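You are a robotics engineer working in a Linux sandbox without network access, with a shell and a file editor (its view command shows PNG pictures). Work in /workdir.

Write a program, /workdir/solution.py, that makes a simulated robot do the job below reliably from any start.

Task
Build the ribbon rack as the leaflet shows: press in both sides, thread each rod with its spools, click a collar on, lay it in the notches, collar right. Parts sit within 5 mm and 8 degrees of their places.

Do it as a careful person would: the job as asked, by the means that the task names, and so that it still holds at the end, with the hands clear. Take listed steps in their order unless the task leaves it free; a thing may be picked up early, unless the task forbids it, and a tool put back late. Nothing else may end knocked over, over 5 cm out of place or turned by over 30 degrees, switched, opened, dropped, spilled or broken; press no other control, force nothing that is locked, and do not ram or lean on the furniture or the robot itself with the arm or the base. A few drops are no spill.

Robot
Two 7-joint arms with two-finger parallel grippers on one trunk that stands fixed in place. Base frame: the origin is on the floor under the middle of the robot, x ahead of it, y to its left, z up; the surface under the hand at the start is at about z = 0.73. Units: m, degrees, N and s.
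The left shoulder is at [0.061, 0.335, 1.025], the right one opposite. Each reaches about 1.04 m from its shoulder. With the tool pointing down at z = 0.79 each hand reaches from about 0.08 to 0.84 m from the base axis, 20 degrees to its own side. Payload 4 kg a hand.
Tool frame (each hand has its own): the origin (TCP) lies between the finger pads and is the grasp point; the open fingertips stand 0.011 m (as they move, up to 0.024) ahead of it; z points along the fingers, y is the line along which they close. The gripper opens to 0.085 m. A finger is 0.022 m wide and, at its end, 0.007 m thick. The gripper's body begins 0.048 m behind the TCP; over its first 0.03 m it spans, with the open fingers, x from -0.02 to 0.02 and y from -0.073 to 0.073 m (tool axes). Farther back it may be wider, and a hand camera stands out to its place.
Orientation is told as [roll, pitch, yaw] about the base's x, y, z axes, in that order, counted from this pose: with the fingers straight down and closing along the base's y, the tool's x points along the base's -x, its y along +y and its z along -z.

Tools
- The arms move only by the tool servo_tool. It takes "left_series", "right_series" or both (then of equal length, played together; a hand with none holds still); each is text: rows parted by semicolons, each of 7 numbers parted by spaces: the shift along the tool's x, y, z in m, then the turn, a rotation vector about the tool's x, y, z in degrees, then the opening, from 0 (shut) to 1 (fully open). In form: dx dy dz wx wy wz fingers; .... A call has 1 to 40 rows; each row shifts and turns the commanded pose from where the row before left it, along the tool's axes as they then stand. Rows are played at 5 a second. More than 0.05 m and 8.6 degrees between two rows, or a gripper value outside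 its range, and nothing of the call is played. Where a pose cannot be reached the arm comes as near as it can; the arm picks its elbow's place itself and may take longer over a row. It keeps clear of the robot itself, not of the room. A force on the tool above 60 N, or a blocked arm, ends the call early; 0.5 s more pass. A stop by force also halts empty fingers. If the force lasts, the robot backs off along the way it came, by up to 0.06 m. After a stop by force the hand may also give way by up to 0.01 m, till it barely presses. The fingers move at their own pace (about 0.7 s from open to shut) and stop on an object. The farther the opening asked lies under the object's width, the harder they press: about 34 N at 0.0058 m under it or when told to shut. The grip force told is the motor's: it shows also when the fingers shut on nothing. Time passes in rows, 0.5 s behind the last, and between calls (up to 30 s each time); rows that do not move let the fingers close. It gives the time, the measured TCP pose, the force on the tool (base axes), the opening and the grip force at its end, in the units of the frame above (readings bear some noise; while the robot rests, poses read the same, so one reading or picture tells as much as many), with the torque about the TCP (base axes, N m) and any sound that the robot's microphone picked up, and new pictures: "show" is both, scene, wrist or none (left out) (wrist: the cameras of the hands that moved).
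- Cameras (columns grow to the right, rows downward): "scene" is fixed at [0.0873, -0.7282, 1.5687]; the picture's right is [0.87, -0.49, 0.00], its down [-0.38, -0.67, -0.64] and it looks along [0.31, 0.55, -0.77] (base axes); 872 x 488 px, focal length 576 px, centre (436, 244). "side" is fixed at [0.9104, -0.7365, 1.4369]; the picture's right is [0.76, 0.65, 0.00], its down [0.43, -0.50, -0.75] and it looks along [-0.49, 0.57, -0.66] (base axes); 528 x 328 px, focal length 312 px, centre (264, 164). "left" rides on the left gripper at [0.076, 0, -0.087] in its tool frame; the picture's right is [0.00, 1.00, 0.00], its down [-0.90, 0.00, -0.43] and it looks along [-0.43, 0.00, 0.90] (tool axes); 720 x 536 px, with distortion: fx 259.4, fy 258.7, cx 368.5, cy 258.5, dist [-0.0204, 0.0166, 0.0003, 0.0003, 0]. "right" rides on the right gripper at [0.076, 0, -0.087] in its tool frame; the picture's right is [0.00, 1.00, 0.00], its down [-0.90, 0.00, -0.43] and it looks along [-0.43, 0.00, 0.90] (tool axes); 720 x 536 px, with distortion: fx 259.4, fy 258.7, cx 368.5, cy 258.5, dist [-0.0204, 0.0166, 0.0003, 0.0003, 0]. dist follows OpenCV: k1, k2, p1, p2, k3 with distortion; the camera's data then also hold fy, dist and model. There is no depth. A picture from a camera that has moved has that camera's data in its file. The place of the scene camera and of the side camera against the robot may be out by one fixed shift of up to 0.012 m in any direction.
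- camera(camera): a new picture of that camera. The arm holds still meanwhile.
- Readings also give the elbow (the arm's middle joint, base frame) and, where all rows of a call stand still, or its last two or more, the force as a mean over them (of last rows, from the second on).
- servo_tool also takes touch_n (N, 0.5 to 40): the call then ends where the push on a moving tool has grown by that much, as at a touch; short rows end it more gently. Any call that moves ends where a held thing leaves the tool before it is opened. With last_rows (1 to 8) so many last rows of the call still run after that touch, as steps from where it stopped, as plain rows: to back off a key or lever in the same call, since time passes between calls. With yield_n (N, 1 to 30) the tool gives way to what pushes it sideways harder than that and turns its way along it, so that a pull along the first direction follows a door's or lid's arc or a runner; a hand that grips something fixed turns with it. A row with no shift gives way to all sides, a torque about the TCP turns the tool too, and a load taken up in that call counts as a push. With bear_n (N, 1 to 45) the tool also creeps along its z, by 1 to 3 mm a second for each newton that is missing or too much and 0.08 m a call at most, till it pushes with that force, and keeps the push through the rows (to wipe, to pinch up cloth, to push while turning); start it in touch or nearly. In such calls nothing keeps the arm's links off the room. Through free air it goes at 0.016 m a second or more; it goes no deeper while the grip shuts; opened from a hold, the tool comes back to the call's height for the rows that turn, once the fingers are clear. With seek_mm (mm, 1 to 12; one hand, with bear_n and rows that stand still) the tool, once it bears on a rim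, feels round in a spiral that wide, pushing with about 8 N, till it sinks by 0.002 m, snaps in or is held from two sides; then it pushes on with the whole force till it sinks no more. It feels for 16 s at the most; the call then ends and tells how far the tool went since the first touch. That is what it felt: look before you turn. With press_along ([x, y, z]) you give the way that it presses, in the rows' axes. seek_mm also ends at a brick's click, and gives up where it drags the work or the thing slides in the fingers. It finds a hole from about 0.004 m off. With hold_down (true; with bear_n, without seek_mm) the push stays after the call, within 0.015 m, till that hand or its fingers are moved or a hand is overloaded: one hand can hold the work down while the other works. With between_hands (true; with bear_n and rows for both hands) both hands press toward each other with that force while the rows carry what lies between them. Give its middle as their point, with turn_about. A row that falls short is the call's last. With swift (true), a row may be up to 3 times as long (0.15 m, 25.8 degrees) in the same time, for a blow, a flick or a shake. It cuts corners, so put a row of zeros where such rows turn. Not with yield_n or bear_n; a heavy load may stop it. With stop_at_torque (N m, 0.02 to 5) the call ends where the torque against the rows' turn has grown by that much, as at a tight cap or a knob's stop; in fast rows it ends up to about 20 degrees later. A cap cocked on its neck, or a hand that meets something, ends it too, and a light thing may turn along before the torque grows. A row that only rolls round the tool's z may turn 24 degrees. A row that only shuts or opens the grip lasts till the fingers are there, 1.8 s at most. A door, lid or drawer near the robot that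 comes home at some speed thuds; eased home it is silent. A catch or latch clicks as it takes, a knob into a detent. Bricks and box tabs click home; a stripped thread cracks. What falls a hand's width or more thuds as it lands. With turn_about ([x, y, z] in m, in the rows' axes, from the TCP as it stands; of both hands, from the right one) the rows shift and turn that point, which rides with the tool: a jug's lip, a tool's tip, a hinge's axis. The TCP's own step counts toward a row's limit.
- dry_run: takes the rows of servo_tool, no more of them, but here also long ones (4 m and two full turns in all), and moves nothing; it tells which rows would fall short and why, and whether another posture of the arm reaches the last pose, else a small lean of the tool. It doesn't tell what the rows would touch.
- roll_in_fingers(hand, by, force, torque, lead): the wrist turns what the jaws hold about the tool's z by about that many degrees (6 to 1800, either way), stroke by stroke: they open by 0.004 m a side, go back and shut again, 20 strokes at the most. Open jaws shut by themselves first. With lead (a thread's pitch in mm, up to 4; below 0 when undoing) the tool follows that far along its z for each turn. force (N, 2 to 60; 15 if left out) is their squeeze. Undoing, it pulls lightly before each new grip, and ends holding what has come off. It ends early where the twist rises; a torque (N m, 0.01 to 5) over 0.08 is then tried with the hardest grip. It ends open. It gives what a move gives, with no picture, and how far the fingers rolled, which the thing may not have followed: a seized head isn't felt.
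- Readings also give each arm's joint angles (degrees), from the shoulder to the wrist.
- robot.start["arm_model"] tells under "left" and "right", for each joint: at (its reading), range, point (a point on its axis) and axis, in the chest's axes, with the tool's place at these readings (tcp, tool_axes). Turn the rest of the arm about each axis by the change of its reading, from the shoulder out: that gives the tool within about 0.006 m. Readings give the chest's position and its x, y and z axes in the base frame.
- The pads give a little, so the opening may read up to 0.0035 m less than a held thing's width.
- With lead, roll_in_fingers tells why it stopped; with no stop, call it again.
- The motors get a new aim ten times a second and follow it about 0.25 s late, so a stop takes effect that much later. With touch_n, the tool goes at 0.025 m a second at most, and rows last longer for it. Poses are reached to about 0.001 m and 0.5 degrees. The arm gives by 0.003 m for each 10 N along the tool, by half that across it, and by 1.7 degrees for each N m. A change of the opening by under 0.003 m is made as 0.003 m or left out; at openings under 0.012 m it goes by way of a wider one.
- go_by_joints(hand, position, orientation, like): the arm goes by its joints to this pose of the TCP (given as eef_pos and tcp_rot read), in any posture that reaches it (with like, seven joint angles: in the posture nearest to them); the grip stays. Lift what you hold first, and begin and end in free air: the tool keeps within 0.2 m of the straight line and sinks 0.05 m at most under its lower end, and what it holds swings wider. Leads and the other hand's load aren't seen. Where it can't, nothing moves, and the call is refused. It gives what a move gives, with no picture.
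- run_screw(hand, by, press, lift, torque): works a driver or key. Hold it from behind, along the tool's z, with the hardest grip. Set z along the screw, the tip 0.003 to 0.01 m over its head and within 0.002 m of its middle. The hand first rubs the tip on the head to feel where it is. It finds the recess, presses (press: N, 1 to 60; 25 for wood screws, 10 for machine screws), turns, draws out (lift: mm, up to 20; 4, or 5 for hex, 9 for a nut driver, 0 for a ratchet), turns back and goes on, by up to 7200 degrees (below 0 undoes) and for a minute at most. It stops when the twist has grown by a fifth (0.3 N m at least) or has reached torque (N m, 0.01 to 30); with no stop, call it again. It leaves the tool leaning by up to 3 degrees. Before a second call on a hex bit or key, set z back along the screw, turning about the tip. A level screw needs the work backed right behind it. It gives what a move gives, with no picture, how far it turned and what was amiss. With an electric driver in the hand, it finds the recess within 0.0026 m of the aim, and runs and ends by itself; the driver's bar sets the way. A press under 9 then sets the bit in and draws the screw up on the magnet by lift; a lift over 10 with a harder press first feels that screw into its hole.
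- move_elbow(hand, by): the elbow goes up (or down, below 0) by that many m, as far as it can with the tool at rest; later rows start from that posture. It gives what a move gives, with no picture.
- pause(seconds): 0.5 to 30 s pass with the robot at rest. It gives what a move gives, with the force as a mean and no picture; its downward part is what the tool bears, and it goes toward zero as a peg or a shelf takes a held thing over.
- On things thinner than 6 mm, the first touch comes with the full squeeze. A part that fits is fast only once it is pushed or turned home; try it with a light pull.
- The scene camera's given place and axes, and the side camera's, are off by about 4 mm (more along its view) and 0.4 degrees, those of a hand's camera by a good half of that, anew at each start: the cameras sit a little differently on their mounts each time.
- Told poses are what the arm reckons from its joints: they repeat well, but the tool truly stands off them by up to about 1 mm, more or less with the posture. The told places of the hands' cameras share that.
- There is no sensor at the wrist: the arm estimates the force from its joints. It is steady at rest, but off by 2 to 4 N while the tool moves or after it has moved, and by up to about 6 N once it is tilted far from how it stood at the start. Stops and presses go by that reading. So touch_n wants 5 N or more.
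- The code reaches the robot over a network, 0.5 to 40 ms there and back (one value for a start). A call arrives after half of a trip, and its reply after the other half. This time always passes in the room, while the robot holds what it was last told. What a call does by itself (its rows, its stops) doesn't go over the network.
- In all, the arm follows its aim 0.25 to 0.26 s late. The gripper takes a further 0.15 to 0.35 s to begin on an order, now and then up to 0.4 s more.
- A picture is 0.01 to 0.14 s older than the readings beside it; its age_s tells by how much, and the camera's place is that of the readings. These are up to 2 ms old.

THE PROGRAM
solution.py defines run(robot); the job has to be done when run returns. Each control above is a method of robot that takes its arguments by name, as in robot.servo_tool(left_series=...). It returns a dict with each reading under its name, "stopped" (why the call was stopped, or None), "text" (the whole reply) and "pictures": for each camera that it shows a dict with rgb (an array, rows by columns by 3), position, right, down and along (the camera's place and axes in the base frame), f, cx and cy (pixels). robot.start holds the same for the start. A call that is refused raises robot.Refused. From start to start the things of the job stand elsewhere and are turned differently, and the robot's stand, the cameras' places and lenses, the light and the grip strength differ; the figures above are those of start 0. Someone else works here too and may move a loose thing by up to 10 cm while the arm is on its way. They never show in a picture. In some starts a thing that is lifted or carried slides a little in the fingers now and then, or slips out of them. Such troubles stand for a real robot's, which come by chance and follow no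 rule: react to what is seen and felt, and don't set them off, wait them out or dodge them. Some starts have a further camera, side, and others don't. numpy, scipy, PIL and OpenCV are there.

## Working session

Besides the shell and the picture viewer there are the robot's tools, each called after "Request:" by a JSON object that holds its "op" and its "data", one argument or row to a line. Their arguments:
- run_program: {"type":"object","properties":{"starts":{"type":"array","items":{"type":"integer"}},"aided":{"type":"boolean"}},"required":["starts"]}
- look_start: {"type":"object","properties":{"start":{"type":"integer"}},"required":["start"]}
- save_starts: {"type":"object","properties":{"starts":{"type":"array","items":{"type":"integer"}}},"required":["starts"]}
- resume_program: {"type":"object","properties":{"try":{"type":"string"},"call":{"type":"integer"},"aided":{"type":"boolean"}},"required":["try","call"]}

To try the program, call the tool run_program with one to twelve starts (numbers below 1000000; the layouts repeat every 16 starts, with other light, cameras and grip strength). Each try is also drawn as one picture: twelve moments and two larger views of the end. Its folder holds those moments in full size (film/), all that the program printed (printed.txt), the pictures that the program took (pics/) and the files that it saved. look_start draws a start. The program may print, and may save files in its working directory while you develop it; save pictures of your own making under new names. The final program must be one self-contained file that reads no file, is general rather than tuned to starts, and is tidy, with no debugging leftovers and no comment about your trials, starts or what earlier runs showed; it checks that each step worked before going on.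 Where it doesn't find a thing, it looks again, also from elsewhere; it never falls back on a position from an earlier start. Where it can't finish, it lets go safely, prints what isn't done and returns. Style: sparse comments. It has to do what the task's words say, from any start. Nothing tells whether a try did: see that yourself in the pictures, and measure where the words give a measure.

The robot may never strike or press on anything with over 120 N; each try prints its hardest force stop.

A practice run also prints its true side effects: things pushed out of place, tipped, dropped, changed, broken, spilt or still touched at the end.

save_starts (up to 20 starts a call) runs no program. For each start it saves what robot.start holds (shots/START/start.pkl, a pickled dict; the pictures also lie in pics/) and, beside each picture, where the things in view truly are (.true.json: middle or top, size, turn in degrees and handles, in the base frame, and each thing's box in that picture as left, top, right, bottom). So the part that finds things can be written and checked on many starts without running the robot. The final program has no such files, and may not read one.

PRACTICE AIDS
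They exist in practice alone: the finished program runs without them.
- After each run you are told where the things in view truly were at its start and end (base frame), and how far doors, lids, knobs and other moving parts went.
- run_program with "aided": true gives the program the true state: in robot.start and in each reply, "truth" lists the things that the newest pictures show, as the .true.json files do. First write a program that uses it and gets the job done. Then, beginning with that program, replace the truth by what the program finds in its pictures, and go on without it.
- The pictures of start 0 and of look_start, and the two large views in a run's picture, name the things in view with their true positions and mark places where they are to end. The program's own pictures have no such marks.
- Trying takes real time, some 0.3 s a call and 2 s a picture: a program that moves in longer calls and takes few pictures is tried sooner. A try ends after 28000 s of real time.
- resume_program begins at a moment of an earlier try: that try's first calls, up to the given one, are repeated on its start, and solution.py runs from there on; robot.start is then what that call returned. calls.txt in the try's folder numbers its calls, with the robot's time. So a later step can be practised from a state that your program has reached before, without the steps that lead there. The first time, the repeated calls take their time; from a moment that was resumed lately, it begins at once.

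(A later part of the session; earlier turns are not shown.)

```bash
cd /workdir && cat src/20_parts.py src/30_vision.py
```

```text
# ---------------------------------------------------------------- the kit's parts

def joined(pieces):
    return tuple(np.vstack(column) for column in zip(*pieces))


def loop(corners, spacing):
    corners = mm(*corners)
    return [line(a, b, spacing * MM) for a, b in zip(corners, np.roll(corners, -1, axis=0))]


def rectangle(x, y, z, spacing):
    return loop([(x[0], y[0], z), (x[1], y[0], z), (x[1], y[1], z), (x[0], y[1], z)], spacing)


def prism(profile, half):
    """The edges of a board with this profile in x and z, without those it stands on."""
    faces = [edge for y in (-half, half) for edge in loop([(x, y, z) for x, z in profile], 7)[:-1]]
    return faces + [line(mm(x, -half, z), mm(x, half, z), 3.3 * MM) for x, z in profile[1:-1]]


def hoop(radius, height, density=1):
    return circle(radius * MM, height * MM, int(density * (10 + 1.2 * radius)))


def flanks(eye, radius, low, high):
    """The two lines that bound a cylinder round z as seen from the eye."""
    share = radius * MM / max(norm(eye[:2]), 1e-6)
    if share > 0.7:
        return []
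    toward = unit(eye * [1, 1, 0])
    feet = [radius * MM * (share * toward + side * np.sqrt(1 - share ** 2) * np.cross(UP, toward)) for side in (-1, 1)]
    return [line(foot + low * MM * UP, foot + high * MM * UP, 3.5 * MM) for foot in feet]


def end_arc(eye, radius, height, outward):
    """The half of a rounded end's rim that stands against the background."""
    points, tangents = hoop(radius, height)
    keep = points[:, :2] @ eye[:2] * outward * (eye[2] - height * MM) < 0
    return points[keep], tangents[keep]


class Part:
    """Its pose is None while its place is not known; `sure` is the share of its outline that a picture must show."""
    sure = 0.45
    shape = []
    marks = []

    def __init__(self, pose=None):
        self.pose = pose

    def __str__(self):
        return type(self).__name__.lower()

    @property
    def solids(self):
        return [solid.at(self.pose) for solid in self.shape] if self.pose else []

    @property
    def centre(self):
        return self.pose.p

    def edges(self, eye):
        return self.marks

    def own_outline(self, eye):
        points, tangents = joined(self.edges(eye))
        seen = np.ones(len(points), bool)
        for solid in self.shape:
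            seen &= ~solid.hides(eye, points, -0.25 * MM)
        return points[seen], tangents[seen]

    def outline(self, eye):
        """Points on the edges that the eye sees of this part, and the edges' directions."""
        points, tangents = self.own_outline(self.pose.local(eye))
        return self.pose @ points, tangents @ self.pose.R.T


class Side(Part):
    """Origin under its middle, level with the ends of the tabs; the high end is toward +x."""
    STEPS = [(-62, -92, -31, 65), (0, -31, 31, 81), (62, 31, 92, 97)]
    shape = [box((-92, 92), (-5, 5), (10, 47)), box((-75, 74.5), (-5, 5), (0, 10))] + [
        box(x, (-5, 5), (46, z)) for notch, start, end, top in STEPS
        for x, z in (((start, notch - 6), top), ((notch + 6, end), top), ((start, end), top - 18))]
    profile = [(-92, 10)] + [corner for notch, start, end, top in STEPS for corner in (
        (start, top), (notch - 8.4, top), (notch - 5.4, top - 5), (notch - 5.4, top - 18), (notch + 5.4, top - 18),
        (notch + 5.4, top - 5), (notch + 8.4, top), (end, top))] + [(92, 10)]
    marks = prism(profile, 5)
    rests = [(HERE, range(-9, 10, 3))]

    @property
    def centre(self):
        return self.pose @ mm(0, 0, 48.5)


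class Base(Part):
    """Origin in the middle of its top; the red lip is toward -x. Sides pressed into it count as part of it."""
    HEIGHT = 18
    SEATS = {"left": Pose(mm(3.75, 61.5, -10)), "right": Pose(mm(3.75, -61.5, -10))}
    BOARD = [box((-104, 104), (-80, 80), (-HEIGHT, 0)), box((-102, -92), (-50, 50), (0, 5))]
    marks = rectangle((-104, 104), (-80, 80), 0, 9) + [
        edge for x in ((-71.5, -43), (28.5, 79)) for y in (-61.5, 61.5) for edge in rectangle(x, (y - 5.45, y + 5.45), 0, 4)]
    rests = [(Pose(mm(0, 0, HEIGHT)), range(-24, 25, 3))]

    def __init__(self, pose=None):
        super().__init__(pose)
        self.filled = []

    @property
    def shape(self):
        return self.BOARD + [solid.at(self.SEATS[place]) for place in self.filled for solid in Side.shape]

    def edges(self, eye):
        return self.marks + [(self.SEATS[place] @ points, tangents) for place in self.filled for points, tangents in Side.marks]

    def seat(self, place):
        return self.pose @ self.SEATS[place]

    def notches(self, row):
        """Where a rod lies, collar to the right; row 0 is at the back."""
        x, _, _, top = Side.STEPS[2 - row]
        return self.pose @ Pose(self.SEATS["left"].p * [1, 0, 1] + mm(x, Rod.LENGTH / 2 - 0.5, top - 13.5), about(AHEAD, 90))


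class Block(Part):
    """Origin in the middle of its top."""
    HEIGHT = 22
    shape = [box((-14, 14), (-14, 14), (-HEIGHT, 0))]
    marks = rectangle((-14, 14), (-14, 14), 0, 4) + [hoop(5, 0)]

    @property
    def seat(self):
        return self.pose @ Pose(mm(0, 0, -18))


class Leaflet(Part):
    """Origin in the middle of its lower edge, x to the right, y up the page; the marks are its view from above."""
    ROWS, CELLS = (97, 66, 35), (108.7, 120.4, 132.1, 143.8)
    shape = [box((-216, 216), (0, 312), (-120, 0))]
    marks = rectangle((85, 166), (9, 125), 0, 4) + sum((rectangle((103, 149.5), (y - 12, y + 12), 0, 4) for y in ROWS), [])


class Ring(Part):
    """A spool or a collar: origin in the middle, z along the bore."""
    RADIUS = HUB = BORE = HEIGHT = 0

    @property
    def rests(self):
        return [(Pose(mm(0, 0, self.HEIGHT / 2)), [0]), (Pose(mm(0, 0, self.RADIUS), about(LEFT, 90)), range(0, 180, 10))]

    def girth(self):
        """Points round the body, and the normals there."""
        spokes = circle(1, 0, 24)[0]
        return spokes * self.RADIUS * MM, spokes

    def skin(self):
        """Points where its colour shows, and the normals there."""
        points = circle((self.RADIUS + self.HUB) / 2 * MM, 0, 16)[0]
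        return joined([(points + self.HEIGHT / 2 * MM * face, np.tile(face, (16, 1))) for face in (UP, -UP)] + [self.girth()])

    def bore_rim(self, eye, height):
        """The stretch of the bore's rim at one end that the eye sees against the opening at the other."""
        points, tangents = hoop(self.BORE, height, 1.5)
        beyond = points - (eye - points) * 2 * height * MM / (eye[2] - height * MM + 1e-9)
        keep = norm(beyond[:, :2]) < (self.BORE + 0.05) * MM
        return points[keep], tangents[keep]


class Spool(Ring):
    RADIUS, HUB, BORE, HEIGHT = 25, 10.5, 6.15, 22
    shape = [drum(RADIUS, -11, 11)]

    def __init__(self, colour):
        super().__init__()
        self.colour = colour

    def __str__(self):
        return f"{self.colour} spool"

    def edges(self, eye):
        near = np.copysign(self.HEIGHT / 2, eye[2])
        return [hoop(radius, near) for radius in (self.RADIUS, self.HUB, self.BORE)] + [hoop(self.RADIUS, -near)]

    def own_outline(self, eye):
        return joined([super().own_outline(eye), self.bore_rim(eye, -np.copysign(self.HEIGHT / 2, eye[2]))])


class Collar(Ring):
    RADIUS, HUB, BORE, HEIGHT = 15, 4.6, 4.6, 12
    shape = [drum(RADIUS, -6, 6)]
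    colour = "black"

    def own_outline(self, eye):
        """Black on black does not show: only its silhouette, and the bore where the eye sees through it."""
        near, pieces = np.copysign(self.HEIGHT / 2, eye[2]), flanks(eye, self.RADIUS, -6, 6)
        for height in (near, -near):
            points, tangents = hoop(self.RADIUS, height, 2)
            keep = (np.sum(unit(eye - points) * unit(points * [1, 1, 0]), 1) > 0) == (height != near)
            pieces += [(points[keep], tangents[keep]), self.bore_rim(eye, height)]
        return joined(pieces)


class Rod(Part):
    """Origin at the end of the stub, z toward the tip."""
    LENGTH, FLANGE = 145, 26
    SECTIONS = [(4.5, 0, 18), (17, 18, FLANGE), (5.5, FLANGE, 115), (4.5, 115, LENGTH)]

    def __init__(self, pose=None):
        super().__init__(pose)
        self.row, self.rings, self.fastened = None, [], False

    @property
    def sure(self):
        return 0.42 if self.rings else 0.52

    def level(self, index):
        """Where along the rod the ring with this index begins."""
        return self.FLANGE + sum(ring.HEIGHT for ring in self.rings[:index])

    def ring_pose(self, index, ring):
        return self.pose @ Pose(mm(0, 0, self.level(index) + ring.HEIGHT / 2))

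    @property
    def rests(self):
        if self.fastened:
            return [(Pose(mm(-self.LENGTH / 2, 0, Spool.RADIUS), about(LEFT, 90)), range(0, 360, 6)), (HERE, [0])]
        return [(Pose(mm(-self.LENGTH / 2, 0, 19), about(LEFT, 95.8)), range(0, 360, 30))]

    @property
    def sections(self):
        return self.SECTIONS + [(ring.RADIUS, self.level(i), self.level(i + 1)) for i, ring in enumerate(self.rings)]

    @property
    def shape(self):
        return [drum(*section) for section in self.sections]

    @property
    def centre(self):
        return self.pose @ mm(0, 0, self.LENGTH / 2)

    @property
    def tip(self):
        return self.pose @ mm(0, 0, self.LENGTH)

    def edges(self, eye):
        rims = [hoop(radius, z) for radius, low, high in self.sections if radius > 6 for z in (low, high)]
        ends = [end_arc(eye, 3.9, 0, -1), end_arc(eye, 3.7, self.LENGTH, 1)]
        return rims + ends + sum((flanks(eye, *section) for section in self.sections), [])


class Pads(Part):
    """The edges of the fully open finger pads, in the tool frame."""
    marks = [line(mm(*a) * [1, side, 1], mm(*b) * [1, side, 1], 1.5 * MM) for side in (-1, 1) for a, b in (
        ((-11, 42.6, -25), (-11, 42.6, 5)), ((-6, 42.6, 10.8), (7, 42.6, 10.8)), ((11, 43.7, -26), (11, 43.7, 4)),
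        ((11, 49.3, -26), (11, 49.3, 5)), ((11, 44, -27), (11, 49, -27)), ((11, 42.5, 7.7), (11, 48, 7.7)))]


# ---------------------------------------------------------------- pictures

def sample(image, uv):
    flat = uv.reshape(-1, 2).astype(np.float32)
    padded = np.resize(flat, (-(-len(flat) // 256), 256, 2))
    values = cv2.remap(image, padded, None, cv2.INTER_LINEAR, borderMode=cv2.BORDER_REPLICATE)
    return values.reshape(-1, *image.shape[2:])[:len(flat)].reshape(uv.shape[:-1] + image.shape[2:])


def grain(image):
    """For each pixel the doubled direction of the edge there: of length 1 on a clear edge, 0 on a plain face."""
    gx, gy = (cv2.Sobel(image, cv2.CV_32F, 1 - i, i, scale=1 / 8) for i in (0, 1))
    xx, yy, xy = (np.sum(a * b, -1) for a, b in ((gx, gx), (gy, gy), (gx, gy)))
    return np.stack([xx - yy, 2 * xy], -1) / (xx + yy + 40)[..., None]


def doubled(normals):
    return np.stack([normals[..., 0] ** 2 - normals[..., 1] ** 2, 2 * normals[..., 0] * normals[..., 1]], -1)


class Shot:
    """A picture from a hand's camera."""

    def __init__(self, picture, arm):
        self.arm, self.gap = arm, round(arm.gap / MM)
        self.told = camera_pose(picture)
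        self.tool = self.told @ arm.lens.inv
        self.focal = vec(picture["f"], picture.get("fy", picture["f"]))
        self.middle = vec(picture["cx"], picture["cy"])
        self.dist = np.array(picture.get("dist", np.zeros(5)), float)
        rgb = picture["rgb"].astype(np.float32)
        self.size = vec(rgb.shape[1], rgb.shape[0])
        self.balanced = None
        self.image = cv2.GaussianBlur(rgb, (0, 0), 0.7) * np.float32(150 / max(np.median(rgb[:len(rgb) // 2]), 40))
        self.vivid = self.image + 2.5 * (self.image - self.image.mean(2, keepdims=True))

    @property
    def pose(self):
        return self.told @ self.arm.mount

    def grain(self):
        return grain(self.vivid)

    def hand(self):
        return [solid.at(self.tool) for solid in hand_solids(self.gap)[:15]]

    def unhidden(self):
        """1 for the pixels that look past the hand."""
        width, height = self.size.astype(int)
        uv = np.mgrid[3:height:6, 3:width:6][::-1].transpose(1, 2, 0)
        rays = np.c_[((uv - self.middle) / self.focal).reshape(-1, 2), np.ones(uv.size // 2)]
        hidden = np.any([solid.hides(self.pose.p, self.pose @ rays, 3 * MM) for solid in self.hand], axis=0)
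        mask = cv2.resize(np.float32(~hidden).reshape(uv.shape[:2]), (width, height))
        mask[[0, 1, -2, -1]] = mask[:, [0, 1, -2, -1]] = 0
        return mask

    def beside(self, solids):
        """1 for the pixels that look past the hand and these solids."""
        mask = self.unhidden.copy()
        for solid in solids:
            beads = solid.beads()
            cv2.fillConvexPoly(mask, cv2.convexHull(np.int32(np.round(self.project(beads[beads[:, 3] == 0, :3])))), 0)
        return mask

    def project(self, points):
        q = self.pose.local(points)
        x, y = (np.clip(q[..., i] / np.maximum(q[..., 2], 1e-4), -3, 3) for i in (0, 1))
        k1, k2, p1, p2, k3 = self.dist
        r = x * x + y * y
        gain = 1 + r * (k1 + r * (k2 + r * k3))
        bent = [x * gain + 2 * p1 * x * y + p2 * (r + 2 * x * x), y * gain + p1 * (r + 2 * y * y) + 2 * p2 * x * y]
        return np.stack(bent, -1) * self.focal + self.middle

    def colours(self, points):
        """The colours at far points, and which of them the hand does not hide."""
        uv = self.project(points)
        return sample(self.image, uv), sample(self.unhidden, uv) > 0.9

    def sees(self, points, solids):
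        uv = self.project(points)
        seen = np.all((uv > 4) & (uv < self.size - 5), axis=1)
        if seen.any():
            eye, middle = self.pose.p, points[seen].mean(0)
            spread, way = norm(points[seen] - middle).max(), unit(middle - eye)
            for solid in self.hand + solids:
                if norm(np.cross(solid.pose.p - eye, way)) < spread + norm(solid.half) + 3 * MM:
                    seen &= ~solid.hides(eye, points, (1.5 if solid in self.hand else -0.3) * MM)
        return seen

    def trace(self, part, solids):
        """The part's visible outline: points, their pixels, and the outline's normals in the picture."""
        points, tangents = part.outline(self.pose.p)
        seen = isinstance(part, Pads) | self.sees(points, solids)
        points, tangents = points[seen], tangents[seen]
        uv = self.project(points)
        return points, uv, unit(self.project(points + 1e-4 * tangents) - uv)[:, ::-1] * [1, -1]

    def agreement(self, uv, normals):
        return np.sum(sample(self.grain, uv) * doubled(normals), -1)

    def best_slide(self, uv, normals, limit):
        span = np.arange(-round(limit), round(limit) + 1)
        slides = np.array(list(itertools.product(span, span)), float)
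        every = 1 + len(uv) // 120
        profile = np.abs(np.sum((sample(self.vivid, uv[::every] + slides[:, None] + normals[::every])
                                 - sample(self.vivid, uv[::every] + slides[:, None] - normals[::every])) ** 2, -1)) ** 0.25
        score = (self.agreement(uv[::every] + slides[:, None], normals[::every]) * np.minimum(profile, 8)).mean(1)
        return slides[np.argmax(score * (1 - 0.15 * (norm(slides) / max(limit, 1)) ** 2))]

    def nearest_edges(self, uv, normals, reach):
        """Along each normal: the offset of the best edge within reach, and a weight for it."""
        offsets = np.arange(-reach - 1, reach + 1.01, 0.5)
        across = uv[:, None] + offsets[:, None] * normals[:, None]
        profile = sum(sample(self.vivid, across + k * normals[:, None, ::-1] * [1, -1]) for k in (-1, 0, 1)) / 3
        slope, offsets = norm(profile[:, 2:] - profile[:, :-2]), offsets[1:-1]
        peaks = (slope[:, 1:-1] >= slope[:, :-2]) & (slope[:, 1:-1] > slope[:, 2:])
        aligned = np.maximum(self.agreement(across[:, 2:-2], normals[:, None]), 0)
        score = peaks * aligned * np.sqrt(slope[:, 1:-1]) * np.exp(-(offsets[1:-1] / reach) ** 2)
        rows, best = np.arange(len(uv)), score.argmax(1)
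        a, b, c = (slope[rows, best + k] for k in range(3))
        fine = np.clip(0.25 * (a - c) / np.minimum(a - 2 * b + c, -1e-6), -0.25, 0.25)
        return offsets[best + 1] + fine, (score.max(1) > 0) * aligned[rows, best] ** 2


class Guess:
    """What is known of a part's pose beforehand: its spread in mm and degrees, along these axes."""

    def __init__(self, part, shift, spin, axes=np.eye(3), pivot=None, shots=None):
        self.part, self.pose, self.shots = part, part.pose, shots
        self.pivot = part.pose.local(part.centre if pivot is None else pivot)
        spreads = (np.ones(3) * shift * MM, np.radians(np.ones(3) * spin))
        self.weights = np.zeros((6, 6))
        for i, spread in zip((0, 3), spreads):
            self.weights[i:i + 3, i:i + 3] = axes @ np.diag(spread ** -2.0) @ axes.T

    def strayed(self):
        now, then = self.part.pose, self.pose
        return np.r_[now @ self.pivot - then @ self.pivot, turn_of(now.R @ then.R.T)]

    def nudge(self, twist):
        pivot, spin = self.part.pose @ self.pivot, turn(twist[3:])
        self.part.pose = Pose(pivot + twist[:3] + spin @ (self.part.pose.p - pivot), spin @ self.part.pose.R)


def adjust(guesses, shots, scenery, slide=0.0, reaches=(3, 2, 1.5), calibrate=()):
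    """Moves the parts, and the cameras of the arms to calibrate, till the outlines lie on the pictures' edges.
    Returns for each part the share of its visible outline that does, and how many points of it are visible."""
    size = 6 * (len(guesses) + len(calibrate))
    mount_weights = np.r_[[(3 * MM) ** -2] * 3, [np.radians(0.3) ** -2] * 3]
    for round_, reach in enumerate(reaches):
        matches, tally = [], np.zeros((len(guesses), 2))
        for i, guess in enumerate(guesses):
            others = [solid for part in scenery if part is not guess.part for solid in part.solids]
            for shot in guess.shots or shots:
                points, uv, normals = shot.trace(guess.part, others)
                if len(points) < 8:
                    continue
                if slide and round_ == 0:
                    uv = uv + shot.best_slide(uv, normals, min(30, slide * shot.focal[0] / norm(points[0] - shot.pose.p)))
                offsets, weights = shot.nearest_edges(uv, normals, reach)
                tally[i] += np.sum(np.sqrt(weights) * (np.abs(offsets) < 1.2)), len(points)
                matches.append((i, shot, guess.part.pose.local(points), uv + offsets[:, None] * normals, normals, weights))
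        for step in range(4):
            H, b = np.zeros((size, size)), np.zeros(size)
            for i, shot, local, found, normals, weights in matches:
                points = guesses[i].part.pose @ local
                uv = shot.project(points + 1e-5 * np.eye(4, 3)[:, None])
                miss = np.sum((found - uv[3]) * normals, 1)
                pull = np.sum((uv[:3] - uv[3]) * normals, 2).T / 1e-5
                J = np.zeros((len(points), size))
                J[:, 6 * i:6 * i + 6] = np.c_[pull, np.cross(points - guesses[i].part.pose @ guesses[i].pivot, pull)]
                if shot.arm in calibrate:
                    j, eye = 6 * (len(guesses) + calibrate.index(shot.arm)), shot.pose
                    J[:, j:j + 6] = -np.c_[pull @ eye.R, np.cross(points - eye.p, pull) @ eye.R]
                scale = reach / 3 if step or round_ else 30
                weights = weights / (1 + (miss / scale) ** 2)
                H, b = H + J.T @ (J * weights[:, None]), b + J.T @ (weights * miss)
            for i, guess in enumerate(guesses):
                H[6 * i:6 * i + 6, 6 * i:6 * i + 6] += guess.weights
                b[6 * i:6 * i + 6] -= guess.weights @ guess.strayed()
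            for j, arm in enumerate(calibrate, len(guesses)):
                H[6 * j:6 * j + 6, 6 * j:6 * j + 6] += np.diag(mount_weights)
                b[6 * j:6 * j + 6] -= mount_weights * np.r_[arm.mount.p, turn_of(arm.mount.R)]
            twists = np.linalg.solve(H, b).reshape(-1, 6)
            for guess, twist in zip(guesses, twists):
                guess.nudge(twist)
            for arm, twist in zip(calibrate, twists[len(guesses):]):
                arm.mount = arm.mount @ Pose(twist[:3], turn(twist[3:]))
    return tally[:, 0] / np.maximum(tally[:, 1], 1), tally[:, 1]


def calibrate_on_pads(arm, shots):
    """Finds where the camera sits on the hand from its view of the open fingers."""
    fits = []
    for shot in shots:
        pads = Pads(shot.tool)
        support = adjust([Guess(pads, 5, 0.001)], [shot], [], 7 * MM, (6, 4, 3, 2))[0][0]
        fits.append((support, (shot.tool.p - pads.pose.p) @ shot.pose.R))
    best = max(support for support, _ in fits)
    arm.mount = arm.mount @ Pose(np.median([shift for support, shift in fits if support > 0.85 * best], axis=0))


def best_shift(part, shots, scenery, shifts):
    """Of these shifts, the one that lays the part's outline best on the pictures' edges, and how well."""
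    solids = [solid for other in scenery if other is not part for solid in other.solids]
    total, count = np.zeros(len(shifts)), 20
    for shot in shots:
        points, _, normals = shot.trace(part, solids)
        if len(points):
            total += shot.agreement(shot.project(points + shifts[:, None]), normals).sum(1)
            count += len(points)
    return total.max() / count, shifts[total.argmax()]


class Chart:
    """The edges that several pictures show on level planes over a stretch of the table."""
    CELL = 1.5 * MM

    def __init__(self, shots, low, high):
        self.shots, self.levels = shots, {}
        self.points = grid(*(np.arange(a, b, self.CELL) for a, b in zip(low[:2], high)), [0])[:, :, 0]

    def level(self, height):
        if height not in self.levels:
            total, count = 0, 0.5
            for shot in self.shots:
                colours, seen = shot.colours(self.points + height * MM * UP)
                total, count = total + grain(colours) * seen[..., None], count + seen[..., None]
            self.levels[height] = np.float32(total / count)
        return self.levels[height]

    def match(self, points, tangents):
        cells, heights = np.round(points[:, :2] / self.CELL).astype(int), np.round(points[:, 2] / MM / 2) * 2
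        middle, total = np.abs(cells).max(), 0
        for height in set(heights):
            here, kernel = heights == height, np.zeros((2 * middle + 1, 2 * middle + 1, 2), np.float32)
            np.add.at(kernel, tuple((cells[here] + middle).T), -doubled(tangents[here, 1::-1]) / len(cells))
            for i in (0, 1):
                total = total + cv2.filter2D(self.level(height)[..., i], -1, kernel[..., i], borderType=cv2.BORDER_CONSTANT)
        return total

    def candidates(self, part, floor, attitude, count):
        """The best places, as (score, pose), for the part resting on the floor in one of its attitudes."""
        rest, yaws = part.rests[attitude]
        part = copy.copy(part)
        part.pose = rest.shifted(floor * UP)
        points, tangents = part.outline(10 * UP)
        top = np.abs(tangents[:, 2]) < 0.4
        for solid in part.solids:
            top &= ~solid.hides(10 * UP, points + MM * UP, 0.3 * MM)
        spins = [about(UP, yaw) for yaw in yaws]
        scores = np.array([self.match(points[top] @ spin.T, tangents[top] @ spin.T) for spin in spins])
        best, found = scores.max(0), []
        for _ in range(count):
            cell = np.unravel_index(best.argmax(), best.shape)
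            found.append((best[cell], Pose(self.points[cell], spins[scores[:, cell[0], cell[1]].argmax()]) @ part.pose))
            best[norm(self.points - self.points[cell]) < 22 * MM] = -1
        return found
```

```bash
cd /workdir && cat src/40_scene.py
```

```text
# ---------------------------------------------------------------- what lies where

HUES = {"blue": (0.37, 0.54, 1), "gold": (1, 0.88, 0.45), "green": (0.55, 1, 0.87), "pink": (1, 0.71, 0.92),
        "red": (1, 0.38, 0.45), "white": (0.83, 0.89, 1)}
MAT = mm(-210, -500, 0), mm(260, 500, 170)
TABLE = box((-200, 900), (-1200, 1200), (-60, 0))
RAILS = box((-76, 84), (-192, -107), (0, 14))
CLUTTER = [box((-200, 300), (485, 900), (0, 50)), box((320, 900), (-300, 900), (0, 260))]


def name_colour(rgb):
    """From a colour given relative to the mat's."""
    name = min(HUES, key=lambda hue: norm(rgb / rgb.max() - HUES[hue]))
    if name == "white" and rgb.max() < 1:
        return "black" if rgb.max() < 0.75 else None
    return name if norm(rgb / rgb.max() - HUES[name]) < 0.22 else None


def is_at(rod, pose):
    return bool(rod.pose) and norm(rod.pose.p - pose.p) < 5 * MM and angle(rod.pose.axis, pose.axis) < 5


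class Scene:
    def __init__(self):
        self.kit = self.leaflet = None
        self.base, self.blocks = Base(), []
        self.sides, self.rods = [Side() for _ in range(2)], [Rod() for _ in range(3)]
        self.rings = [Collar() for _ in range(3)]
        self.rows = []

    @property
    def movable(self):
        return [self.base] + self.sides + self.rods + self.rings

    @property
    def parts(self):
        return self.blocks + [part for part in self.movable if part.pose]

    @property
    def missing(self):
        return [part for part in self.movable if not part.pose]

    def solids(self, *but):
        return [solid for part in self.parts if part not in but for solid in part.solids]

    def obstacles(self, *but):
        return self.solids(*but) + self.leaflet.solids + [solid.at(self.kit) for solid in [RAILS] + CLUTTER]

    def block_of(self, rod):
        return next((block for block in self.blocks if is_at(rod, block.seat)), None)

    def is_laid(self, rod):
        return rod.fastened and bool(self.base.pose) and is_at(rod, self.base.notches(rod.row))

    def anchor(self, shots):
        """Finds the base, and by it the mat with its blocks and leaflet."""
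        score, pose = Chart(shots, (0.25, -0.45), (0.95, 0.35)).candidates(self.base, 0.738, 0, 1)[0]
        if score < 0.42:
            raise Trouble("the base is not in sight")
        self.base.pose = pose
        adjust([Guess(self.base, 5, (0.2, 0.2, 2))], shots, [], 6 * MM)
        self.lay_out()

    def lay_out(self):
        ahead = unit(self.base.pose.R[:, 0] * [1, 1, 0])
        self.kit = Pose(self.base.pose.p - Base.HEIGHT * MM * UP, swing(AHEAD, ahead))
        self.blocks = [Block(self.kit @ Pose(mm(x, 135, Block.HEIGHT))) for x in (-106, -6, 94)]
        self.leaflet = Leaflet(self.kit @ Pose(mm(155, 0, 0), about(LEFT, -60) @ about(UP, -90)))

    def guess(self, part, shots):
        """How far a part at rest may move in a fit; one picture tells little of heights and tilts."""
        rise = 2 if len(shots) > 1 else 0.5
        if isinstance(part, Rod) and (len(shots) > 1 or not self.block_of(part)):
            return Guess(part, (3, 3, 2 * rise), 4 * rise)
        return Guess(part, (3, 3, rise), (0.05, 0.05, 2))

    def calibrate(self, shots, arms):
        """Fits the cameras' mounts and all that is found to one another."""
        guesses = [self.guess(part, shots) for part in self.parts]
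        guesses += [Guess(Pads(shot.tool), 0.2, 0.2, shots=[shot]) for shot in shots if shot.gap >= 85]
        adjust(guesses, shots, self.parts, 0, (3, 3, 2, 1.5), arms)

    def balanced(self, shot):
        """The picture's colours relative to the mat's."""
        if shot.balanced is None:
            patches = grid(np.arange(-180, 150, 10), np.r_[-420:-200:10, 100:420:10], [0]).reshape(-1, 3)
            colours, seen = shot.colours(self.kit @ (patches * MM))
            shot.balanced = shot.image / (np.median(colours[seen], axis=0) if seen.sum() > 20 else np.float32(150))
        return shot.balanced

    def colour_at(self, pose, patch, shots):
        """The colour of a patch, given as points and normals in that frame."""
        points, normals, colours = pose @ patch[0], patch[1] @ pose.R.T, []
        for shot in shots:
            seen = shot.sees(points, self.solids()) & (angle(shot.pose.p - points, normals) < 68)
            colours += list(sample(self.balanced(shot), shot.project(points))[seen])
        return name_colour(np.median(colours, axis=0)) if len(colours) > 3 else None

    def read_leaflet(self, shot):
        """The rows' colours, back row first and each from flange to collar."""
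        page = self.leaflet.pose
        slides = grid(np.arange(-12, 13), np.arange(-12, 13), [0]).reshape(-1, 3) * MM @ page.R.T
        score, slide = best_shift(self.leaflet, [shot], [], slides)
        cell = grid([-1.5, 0, 1.5], [-5, 0, 5], [0]).reshape(-1, 3) * MM
        rows = [[self.colour_at(page.shifted(slide), (cell + mm(x, y, 0), UP), [shot]) for x in Leaflet.CELLS]
                for y in Leaflet.ROWS]
        if score < 0.3 or any(colour not in HUES for row in rows for colour in row):
            raise Trouble("the leaflet cannot be read")
        self.rows = [row + [Collar.colour] for row in rows]
        self.rings += [Spool(colour) for row in rows for colour in row]

    def fit(self, part, shots, slide=0.0):
        """Refines the part's pose if the pictures bear it out. Returns how well they do, or None if it is out of view."""
        before, guess = part.pose, self.guess(part, shots)
        support, count = (a[0] for a in adjust([guess], shots, self.parts, slide))
        if support < part.sure or count < 25:
            part.pose = before
        return support if count >= 25 else None

    def shows_colours(self, part, shots):
        if isinstance(part, Ring):
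            return self.colour_at(part.pose, part.skin(), shots) == part.colour
        return self.miscoloured(part, shots) < 2

    def miscoloured(self, part, shots):
        """How many of the spools on a rod show a colour that is not theirs."""
        spools = enumerate(part.rings[:4]) if isinstance(part, Rod) else []
        return sum(self.colour_at(part.ring_pose(i, spool), spool.girth(), shots) not in (spool.colour, None)
                   for i, spool in spools)

    def overlaps(self, part):
        balls = np.vstack([solid.beads() for solid in part.solids])
        solids = self.solids(part, *self.blocks) + self.leaflet.solids + [TABLE.at(self.kit)]
        return clearance([HERE], balls[balls[:, 3] > 0], solids)[0] < -5 * MM

    def review(self, shots):
        """Forgets the places of the parts that the pictures show to be gone."""
        for part in self.movable:
            support = self.fit(part, shots, 4 * MM) if part.pose else None
            if isinstance(part, Rod) and part.pose and part.rings and not part.fastened:
                self.recount(part, shots)
                support = self.fit(part, shots)
            if support is not None and support < part.sure:
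                part.pose = None

    def recount(self, rod, shots):
        """Takes from the top of a rod's list the rings that are not on it."""
        while rod.rings:
            ring = rod.rings[-1]
            there = self.fit(rod, shots) or 0
            rod.rings.pop()
            if there + 0.04 > (self.fit(rod, shots) or 0) and there >= rod.sure:
                return rod.rings.append(ring)
            self.rings.append(ring)

    def search(self, shots):
        """Looks for the missing parts all over the mat."""
        corners = self.kit @ grid(*np.transpose(MAT)).reshape(-1, 3)
        chart = Chart(shots, corners.min(0), corners.max(0))
        self.search_rests(chart, (Base, Side, Spool), 0)
        self.search_rods(shots)
        self.search_loaded_rods(chart)
        self.search_rests(chart, (Collar,), 0)
        self.search_rests(chart, (Spool, Collar), 1)

    def search_rests(self, chart, kinds, attitude):
        for kind in kinds:
            wanted = [part for part in self.missing if type(part) is kind]
            if not wanted:
                continue
            places = chart.candidates(wanted[0], self.kit.p[2], attitude, 22 if issubclass(kind, Ring) else 4)
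            for (score, pose), part in itertools.product(places, wanted):
                if score > 0.25 and not part.pose:
                    part.pose = pose
                    if not self.shows_colours(part, chart.shots) or self.overlaps(part):
                        part.pose = None
                    elif (self.fit(part, chart.shots, 3 * MM) or 0) < part.sure:
                        part.pose = None

    def search_loaded_rods(self, chart):
        for rod in self.rods:
            if rod.pose or not rod.fastened:
                continue
            poses = [block.seat for block in self.blocks] + [self.base.notches(row) for row in range(3) if self.base.pose]
            poses += [pose for _, pose in chart.candidates(rod, self.kit.p[2], 1, 6)]
            for _, pose in chart.candidates(rod, self.kit.p[2], 0, 6):
                poses += [pose, pose @ Pose(mm(0, 0, Rod.LENGTH - 5), about(AHEAD, 180))]
            self.settle_rod(rod, poses, chart.shots)

    def wood(self, shot):
        """How much each pixel looks like bare wood."""
        red, green, blue = np.log(np.maximum(self.balanced(shot), 0.05)).transpose(2, 0, 1)
        warm, ruddy = red - blue, red - green
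        margins = ((warm + 0.22 * np.clip(red, -0.2, 0.7) - 0.09) / 0.07, (0.12 + 0.3 * warm - ruddy) / 0.05,
                   (ruddy + 0.07) / 0.04)
        return np.float32(np.prod(np.clip(margins, 0, 1), axis=0))

    def wood_cloud(self, shots, woods):
        """Points of space that look like slim wood from all sides and belong to no known part."""
        points = self.kit @ grid(*(np.arange(a + 3 * MM, b, 4 * MM) for a, b in zip(*MAT))).reshape(-1, 3)
        hits, views = np.zeros((2, len(points)))
        for shot, wood in zip(shots, woods):
            broad = cv2.dilate(np.float32(cv2.blur(np.float32(wood > 0.1), (71, 71)) > 0.72), np.ones((51, 51)))
            uv = shot.project(points)
            seen = sample(shot.unhidden * (1 - broad * (wood > 0.1)), uv)
            hits, views = hits + seen * sample(wood, uv), views + seen
            points, hits, views = (a[views - hits < 1.5] for a in (points, hits, views))
        points = points[(views > 2.5) & (hits > 0.78 * views)]
        for solid in self.obstacles() + [TABLE.at(self.kit)]:
            points = points[solid.distance(points) > 2 * MM]
        return points[self.leaflet.solids[0].distance(points) > 12 * MM]

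    def search_rods(self, shots):
        wanted = [rod for rod in self.rods if not rod.pose and not rod.rings]
        if not wanted:
            return
        woods = [self.wood(shot) for shot in shots]
        seeds = [(block.seat.p, block.seat @ mm(0, 0, Rod.LENGTH)) for block in self.blocks]
        seeds += [ends[::way] for ends in stretches(self.wood_cloud(shots, woods), 16) for way in (1, -1)]
        for _ in range(len(wanted) + 1):
            wooden = [solid for part in self.blocks + self.sides + self.rods for solid in part.solids]
            wooden += self.base.solids[len(Base.BOARD):]
            maps = [np.dstack([cv2.GaussianBlur(wood, (0, 0), 1.5), shot.beside(wooden)]) for shot, wood in zip(shots, woods)]
            fits = sorted((fit_silhouette(np.array(ends), shots, maps) for ends in seeds), key=lambda fit: -fit[0])
            seeds = [ends for score, ends in fits if score > 0.62]
            if any(self.settle_rod(wanted[0], [Pose(foot, swing(UP, tip - foot))], shots) for foot, tip in seeds[:10]):
                wanted.pop(0)
            if not wanted:
                return

    def settle_rod(self, rod, poses, shots):
        """Gives the rod the best pose near one of these, if the pictures bear one out."""
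        fits = [(rod.sure, None)]
        for pose, reach in itertools.product(poses, (0, 22)):
            rod.pose = pose
            adjust([Guess(rod, 4, 4)], shots, self.parts, 0, (5, 3))
            slides = np.arange(-reach, reach + 1)[:, None] * MM * rod.pose.axis
            rod.pose = rod.pose.shifted(best_shift(rod, shots, self.parts, slides)[1])
            support = self.fit(rod, shots) or 0
            if support >= rod.sure and not self.overlaps(rod) and self.shows_colours(rod, shots):
                fits.append((support, rod.pose))
        rod.pose = max(fits, key=lambda fit: fit[0])[1]
        return rod.pose


def stretches(cloud, count):
    """The ends of straight stretches, as long as a rod, that the cloud fills best."""
    random, found = np.random.default_rng(0), []
    while len(found) < count and len(cloud) > 15:
        some = cloud[random.permutation(len(cloud))[:1500]]
        first, second = np.nonzero(np.abs(norm(some[:150, None] - some) - 0.07) < 0.04)
        pairs = random.permutation(len(first))[:600]
        if not len(pairs):
            break
        middles, axes = (some[first[pairs]] + some[second[pairs]]) / 2, unit(some[first[pairs]] - some[second[pairs]])
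        along = np.einsum("ijk,ik->ij", some - middles[:, None], axes)
        aside = np.sqrt(np.abs(norm(some - middles[:, None]) ** 2 - along ** 2)) + (np.abs(along) > 0.08)
        near, beside = aside < 4 * MM, np.abs(aside - 16 * MM) < 4 * MM
        filled = lambda a, keep: len(set(np.round(a[keep] / (6 * MM))))
        best = np.argmax([filled(a, keep) - 0.7 * filled(a, shun) for a, keep, shun in zip(along, near, beside)])
        middle, axis = middles[best] + axes[best] * np.median(along[best, near[best]]), axes[best]
        found.append([middle + end * Rod.LENGTH / 2 * MM * axis for end in (-1, 1)])
        cloud = cloud[(norm(np.cross(cloud - middle, axis)) > 9 * MM) | (norm(cloud - middle) > 0.08)]
    return found


def fit_silhouette(ends, shots, maps):
    """Moves a rod's two ends till it covers wood in the pictures with none beside it. Returns the score and the ends."""
    marks = [(z, 0, 1) for z in range(3, 145, 10)] + [(22, x, 1.5) for x in (-13, 13)] + [(152, 0, -2), (-7, 0, -0.5)]
    along, across, weights = np.transpose(marks + [(z, x, -0.8) for z in range(50, 145, 22) for x in (-9, 9)])
    random = np.random.default_rng(0)
    for spread in mm(12, 9, 6, 4, 3, 2, 1.5, 1):
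        tries = ends + spread * random.normal(size=(150, 2, 3)) * random.random((150, 2, 1)) * (np.arange(150) > 0)[:, None, None]
        axes = unit(tries[:, 1] - tries[:, 0])
        feet = tries.mean(1) + axes * (2 * spread * random.normal(size=(150, 1)) * (np.arange(150) > 0)[:, None] - Rod.LENGTH / 2 * MM)
        total, count = 0, 10
        for shot, image in zip(shots, maps):
            sideways = unit(np.cross(axes, feet - shot.pose.p))
            points = feet[:, None] + MM * (along[:, None] * axes[:, None] + across[:, None] * sideways[:, None])
            wood, seen = np.moveaxis(sample(image, shot.project(points)), -1, 0)
            total, count = total + ((wood - (weights < 0)) * seen) @ weights, count + seen @ np.abs(weights)
        best = np.argmax(total / count)
        ends = np.array([feet[best], feet[best] + Rod.LENGTH * MM * axes[best]])
    return (total / count)[best], ends
```

```bash
cd /workdir && cat src/50_plan.py
```

```text
# ---------------------------------------------------------------- choosing grasps and ways

Grip = collections.namedtuple("Grip", "cost tool width depths")
Plan = collections.namedtuple("Plan", "cost arm part tool width opening goal")
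NO_PLAN = Plan(np.inf, None, None, None, 0, 0, None)
PLAY = 4 * MM
PADS = Pose(mm(0, 0, 12))


def cheapest(plans):
    return min([NO_PLAN, *plans], key=lambda plan: plan.cost)


def grips(part):
    """Ways to hold the part: the tool in its frame, and how far its axis may lie ahead of the TCP."""
    def grip(cost, height, tilt, camera_on_top, width, *depths):
        return Grip(cost, Pose(mm(0, 0, height), leaning(180, tilt, camera_on_top)), width * MM, mm(*depths))

    if isinstance(part, Side):
        return [Grip(tilt / 30, Pose(mm(22, 0, 70), leaning(180, tilt)), 10 * MM, mm(6)) for tilt in (0, 8, 16, 24)]
    if isinstance(part, Spool):
        return [grip(abs(tilt - 38) / 40, 7, tilt, True, 50, *range(4, 15)) for tilt in (38, 30, 46, 58, 70)]
    if isinstance(part, Collar):
        return [grip(abs(tilt - 15) / 40, 6, tilt, True, 30, *range(6, 19)) for tilt in (15, 5, 25, 35, 50, 65)]
    if part.fastened:
        return [grip(abs(tilt - 60) / 30 + on_top / 2, 70, tilt, on_top, 50, 12, 14, 16)
                for tilt in (60, 70, 80) for on_top in (False, True)]
    shaft = itertools.product((42, 52, 64, 76, 88, 102, 116, 132), (40, 55, 70, 82, 100))
    return [grip(abs(height - 70) / 100 + abs(tilt - 55) / 100 + on_top * 0.3, height, tilt, on_top,
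                 11 if 26 < height < 120 else 9, 8, 12, 15, 17, 19, 20, 21, 21.7)
            for height, tilt in [*shaft, (4, 96), (6, 110), (8, 125)] for on_top in (False, True)]


def rolled(part, pose):
    """The poses that look the same as this one for the part."""
    if isinstance(part, Side):
        return [pose]
    level = np.degrees(np.arctan2(pose.R[2, 1], pose.R[2, 0])) if abs(pose.axis[2]) < 0.98 else 0
    return [pose @ spun(UP, level + roll) for roll in range(0, 360, 6 if isinstance(part, Rod) else 10)]


def centred(part, hold):
    """The part's pose in the tool frame once the fingers have squared it and drawn it to their middle."""
    pivot = hold @ (hold.local(PADS.p) * ([1, 0, 1] if isinstance(part, Side) else [0, 0, 1]))
    if isinstance(part, Side):
        spin = swing(hold.R[:, 1], LEFT * np.sign(hold.R[1, 1]))
    else:
        spin = swing(hold.axis, hold.axis * [1, 0, 1])
    return Pose(pivot * [1, 0, 1] + spin @ (hold.p - pivot), spin @ hold.R)


def way_in(tool):
    """The most upward direction along which the open fingers pass what lies between them."""
    return unit(UP - tool.R[2, 1] * tool.R[:, 1])


def rate(scene, arm, tools, gaps, obstacles, rise):
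    """The cost of working at each tool pose, coming from above; endless where it cannot be done."""
    strain = np.maximum(arm.strain(tools), arm.strain([tool.shifted(rise * UP) for tool in tools]) - 0.15)
    slopes = np.array([tool.R[2] for tool in tools])
    costs = np.where((strain < 0.9) & (slopes[:, 2] < -0.1), strain ** 2 + 0.6 * np.abs(slopes[:, 1]), np.inf)
    able = np.flatnonzero(np.isfinite(costs))
    if len(able):
        beads = np.vstack([hand_beads(round(gap / MM)) for gap in gaps])
        poses = [tools[i].shifted(by) for i in able for by in (0 * UP, 0.3 * rise * UP, rise * UP, 0.6 * rise * way_in(tools[i]))]
        room = clearance(poses, beads, obstacles, 14 * MM).reshape(-1, 4).min(1)
        over_table = clearance(poses[::4], beads, [TABLE.at(scene.kit)]) > 0.5 * MM
        costs[able] += np.where(over_table & (room > 0.5 * MM), 2.5 * (1 - room / (14 * MM)) ** 3, np.inf)
    for failed in arm.shunned:
        costs += [0.7 * (norm(tool.twist_to(failed) * [1, 1, 1, 0.1, 0.1, 0.1]) < 0.05) for tool in tools]
    return costs


def plan_release(scene, arm, part, start, hold, width, goals):
    """The best (cost, tool pose, goal's index) to let go of the part at one of the goals, given as (cost, pose)."""
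    best, obstacles = (np.inf, None, None), scene.obstacles(part)
    for index, (cost, goal) in enumerate(goals):
        if cost < best[0]:
            tools = [pose @ hold.inv for pose in rolled(part, goal)]
            costs = cost + rate(scene, arm, tools, [width + 2 * PLAY], obstacles, 0.05) + arm.effort(start, tools)
            if costs.min() < best[0]:
                best = costs.min(), tools[costs.argmin()], index
    return best


def deepest(tools, grip, floor):
    """The tool poses drawn back as far as the fingertips need to clear the floor."""
    beads = hand_beads(round(grip.width / MM))
    poses = [tool.advanced(-depth) for tool in tools for depth in grip.depths]
    fits = clearance(poses, beads[beads[:, 2] > 12 * MM], floor, 3 * MM).reshape(len(tools), -1) > 1.5 * MM
    return [tool.advanced(-grip.depths[fit.argmax()]) for tool, fit in zip(tools, fits) if fit.any()]


def plan_grasp(scene, arm, part, goals):
    """The best grasp from which the part can be brought to a goal."""
    ways = [part.pose]
    if isinstance(part, Ring):
        ways = [way for way in (part.pose, part.pose @ spun(AHEAD, 180)) if way.axis[2] > -0.5]
    best, obstacles = NO_PLAN, scene.obstacles(part)
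    floor = [TABLE.at(scene.kit)] + (obstacles if isinstance(part, Rod) else scene.base.solids[:1])
    for grip, way in itertools.product(sorted(grips(part), key=lambda grip: grip.cost), ways):
        tools = [pose @ grip.tool for pose in rolled(part, way)] if grip.cost < best.cost else []
        tools = [tool for tool in tools if abs(tool.R[2, 1]) < 0.6 and tool.axis[2] < -0.1]
        tools = tools and deepest(tools, grip, floor)
        for cost, opening in ((grip.cost, grip.width + 4 * PLAY), (grip.cost + 0.4, grip.width + 2 * PLAY)):
            if not tools or clearance(tools[:1], hand_beads(round((grip.width + 2 * PLAY) / MM)), part.solids)[0] < 2 * MM:
                break
            costs = cost + rate(scene, arm, tools, [opening, grip.width], obstacles, 0.06)
            if costs.min() < best.cost:
                tool = tools[costs.argmin()]
                further, _, goal = plan_release(scene, arm, part, tool, tool.inv @ way, grip.width, goals)
                best = cheapest([best, Plan(costs.min() + further, arm, part, tool, grip.width, opening, goal)])
    return best


def free_spots(scene, part, count):
    """Goals on the mat with much room round them."""
    rest, yaws = part.rests[0]
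    places = grid(np.arange(-140, 130, 15), np.arange(-430, 390, 15), [0]).reshape(-1, 3) * MM
    poses = [scene.kit @ Pose(place, about(UP, yaw)) @ rest for place in places for yaw in yaws]
    beads = np.vstack([solid.beads() for solid in part.shape])
    brink = [box((-400, -170), (-900, 900), (-100, -10)).at(scene.kit)]
    costs = 10 * (0.05 - clearance(poses, beads[beads[:, 3] > 0], scene.obstacles(part) + brink, 0.05))
    centres = np.repeat(places, len(yaws), axis=0)
    costs, spots = costs + 0.2 * norm(centres), []
    for _ in range(count):
        best = costs.argmin()
        spots.append((costs[best], poses[best]))
        costs += [(norm(centre - centres[best]) < 0.06) * (angle(pose.axis, poses[best].axis) < 80) for centre, pose in zip(centres, poses)]
    return spots


def way_out(arm, obstacles, rise):
    """The lift, straight or a little aslant, that leaves most room for the hand and its load."""
    slants = np.vstack([np.zeros(3), circle(8 * MM, 0, 8)[0]])
    poses = [arm.pose.shifted(slant * min(1, lift / 0.016) + lift * UP) for slant in slants for lift in mm(8, 16, 25, 35, 50)]
    room = clearance(poses, arm.beads(), obstacles, 3 * MM).reshape(len(slants), -1)
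    socketed = clearance([arm.pose], arm.beads(), obstacles)[0] < -4 * MM
    slant = slants[0 if socketed else np.argmax(room.min(1) + room.mean(1) - 0.15 * norm(slants))]
    return [arm.pose.shifted(slant + lift * UP) for lift in (0.016, rise)]


def route(arm, goal, bulge, beads, obstacles):
    """The way to the goal, as low as the things in between allow: straight, or bulging as the joints would go."""
    start, margin = arm.pose, 18 * MM
    turning = np.abs(arm.postures([goal])[0] - arm.joints)[4:].max()
    count = 3 + int(max(norm(goal.p - start.p) / 0.025, turning / 8))
    path = [Pose(p + bulge * (pose.p - p) * [1, 1, 0], pose.R)
            for p, pose in zip(np.linspace(start.p, goal.p, count), arm.sweep(goal, count))]
    lifts = np.arange(0, 0.32, 0.015)
    room = clearance([arm.drawn_in(pose.shifted(lift * UP)) for pose in path for lift in lifts], beads, obstacles, margin)
    blocked = room.reshape(count, -1) < margin
    heights = np.array([pose.p[2] for pose in path]) + (blocked * (lifts + 0.015)).max(1)
    heights = ndimage.maximum_filter1d(heights, 3) if blocked.any() else heights
    heights = np.minimum(np.maximum.accumulate(heights), np.maximum.accumulate(heights[::-1])[::-1])
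    return [arm.drawn_in(pose.shifted((height - pose.p[2]) * UP)) for pose, height in zip(path, heights)] + [goal]


def viewpoint(arm, eye, target, obstacles):
    """A tool pose that brings the camera to the eye, or near it, looking at the target."""
    options = []
    for pull, aim, roll in itertools.product((0, 0.04, 0.08, 0.14), (-0.18, 0, -0.36), range(0, 360, 15)):
        at = eye + pull * unit((arm.shoulder - eye) * [1, 1, 0])
        R = swing(-UP, target - at) @ about(UP, roll) @ TOOL_DOWN @ swing(vec(aim, 0, 1), UP)
        cost = 8 * pull + abs(aim + 0.18) + 0.1 * norm(turn_of(R @ arm.pose.R.T)) + 0.1 * norm(turn_of(R @ TOOL_DOWN))
        options.append((cost, Pose(at - R @ CAMERA_ON_TOOL, R)))
    costs, tools = zip(*options)
    strain = arm.strain(tools)
    tight = clearance(tools, hand_beads(85), obstacles) < 0.025
    return tools[np.argmin(costs + strain ** 2 + 10 * (strain > 0.85) + 100 * tight)]
```

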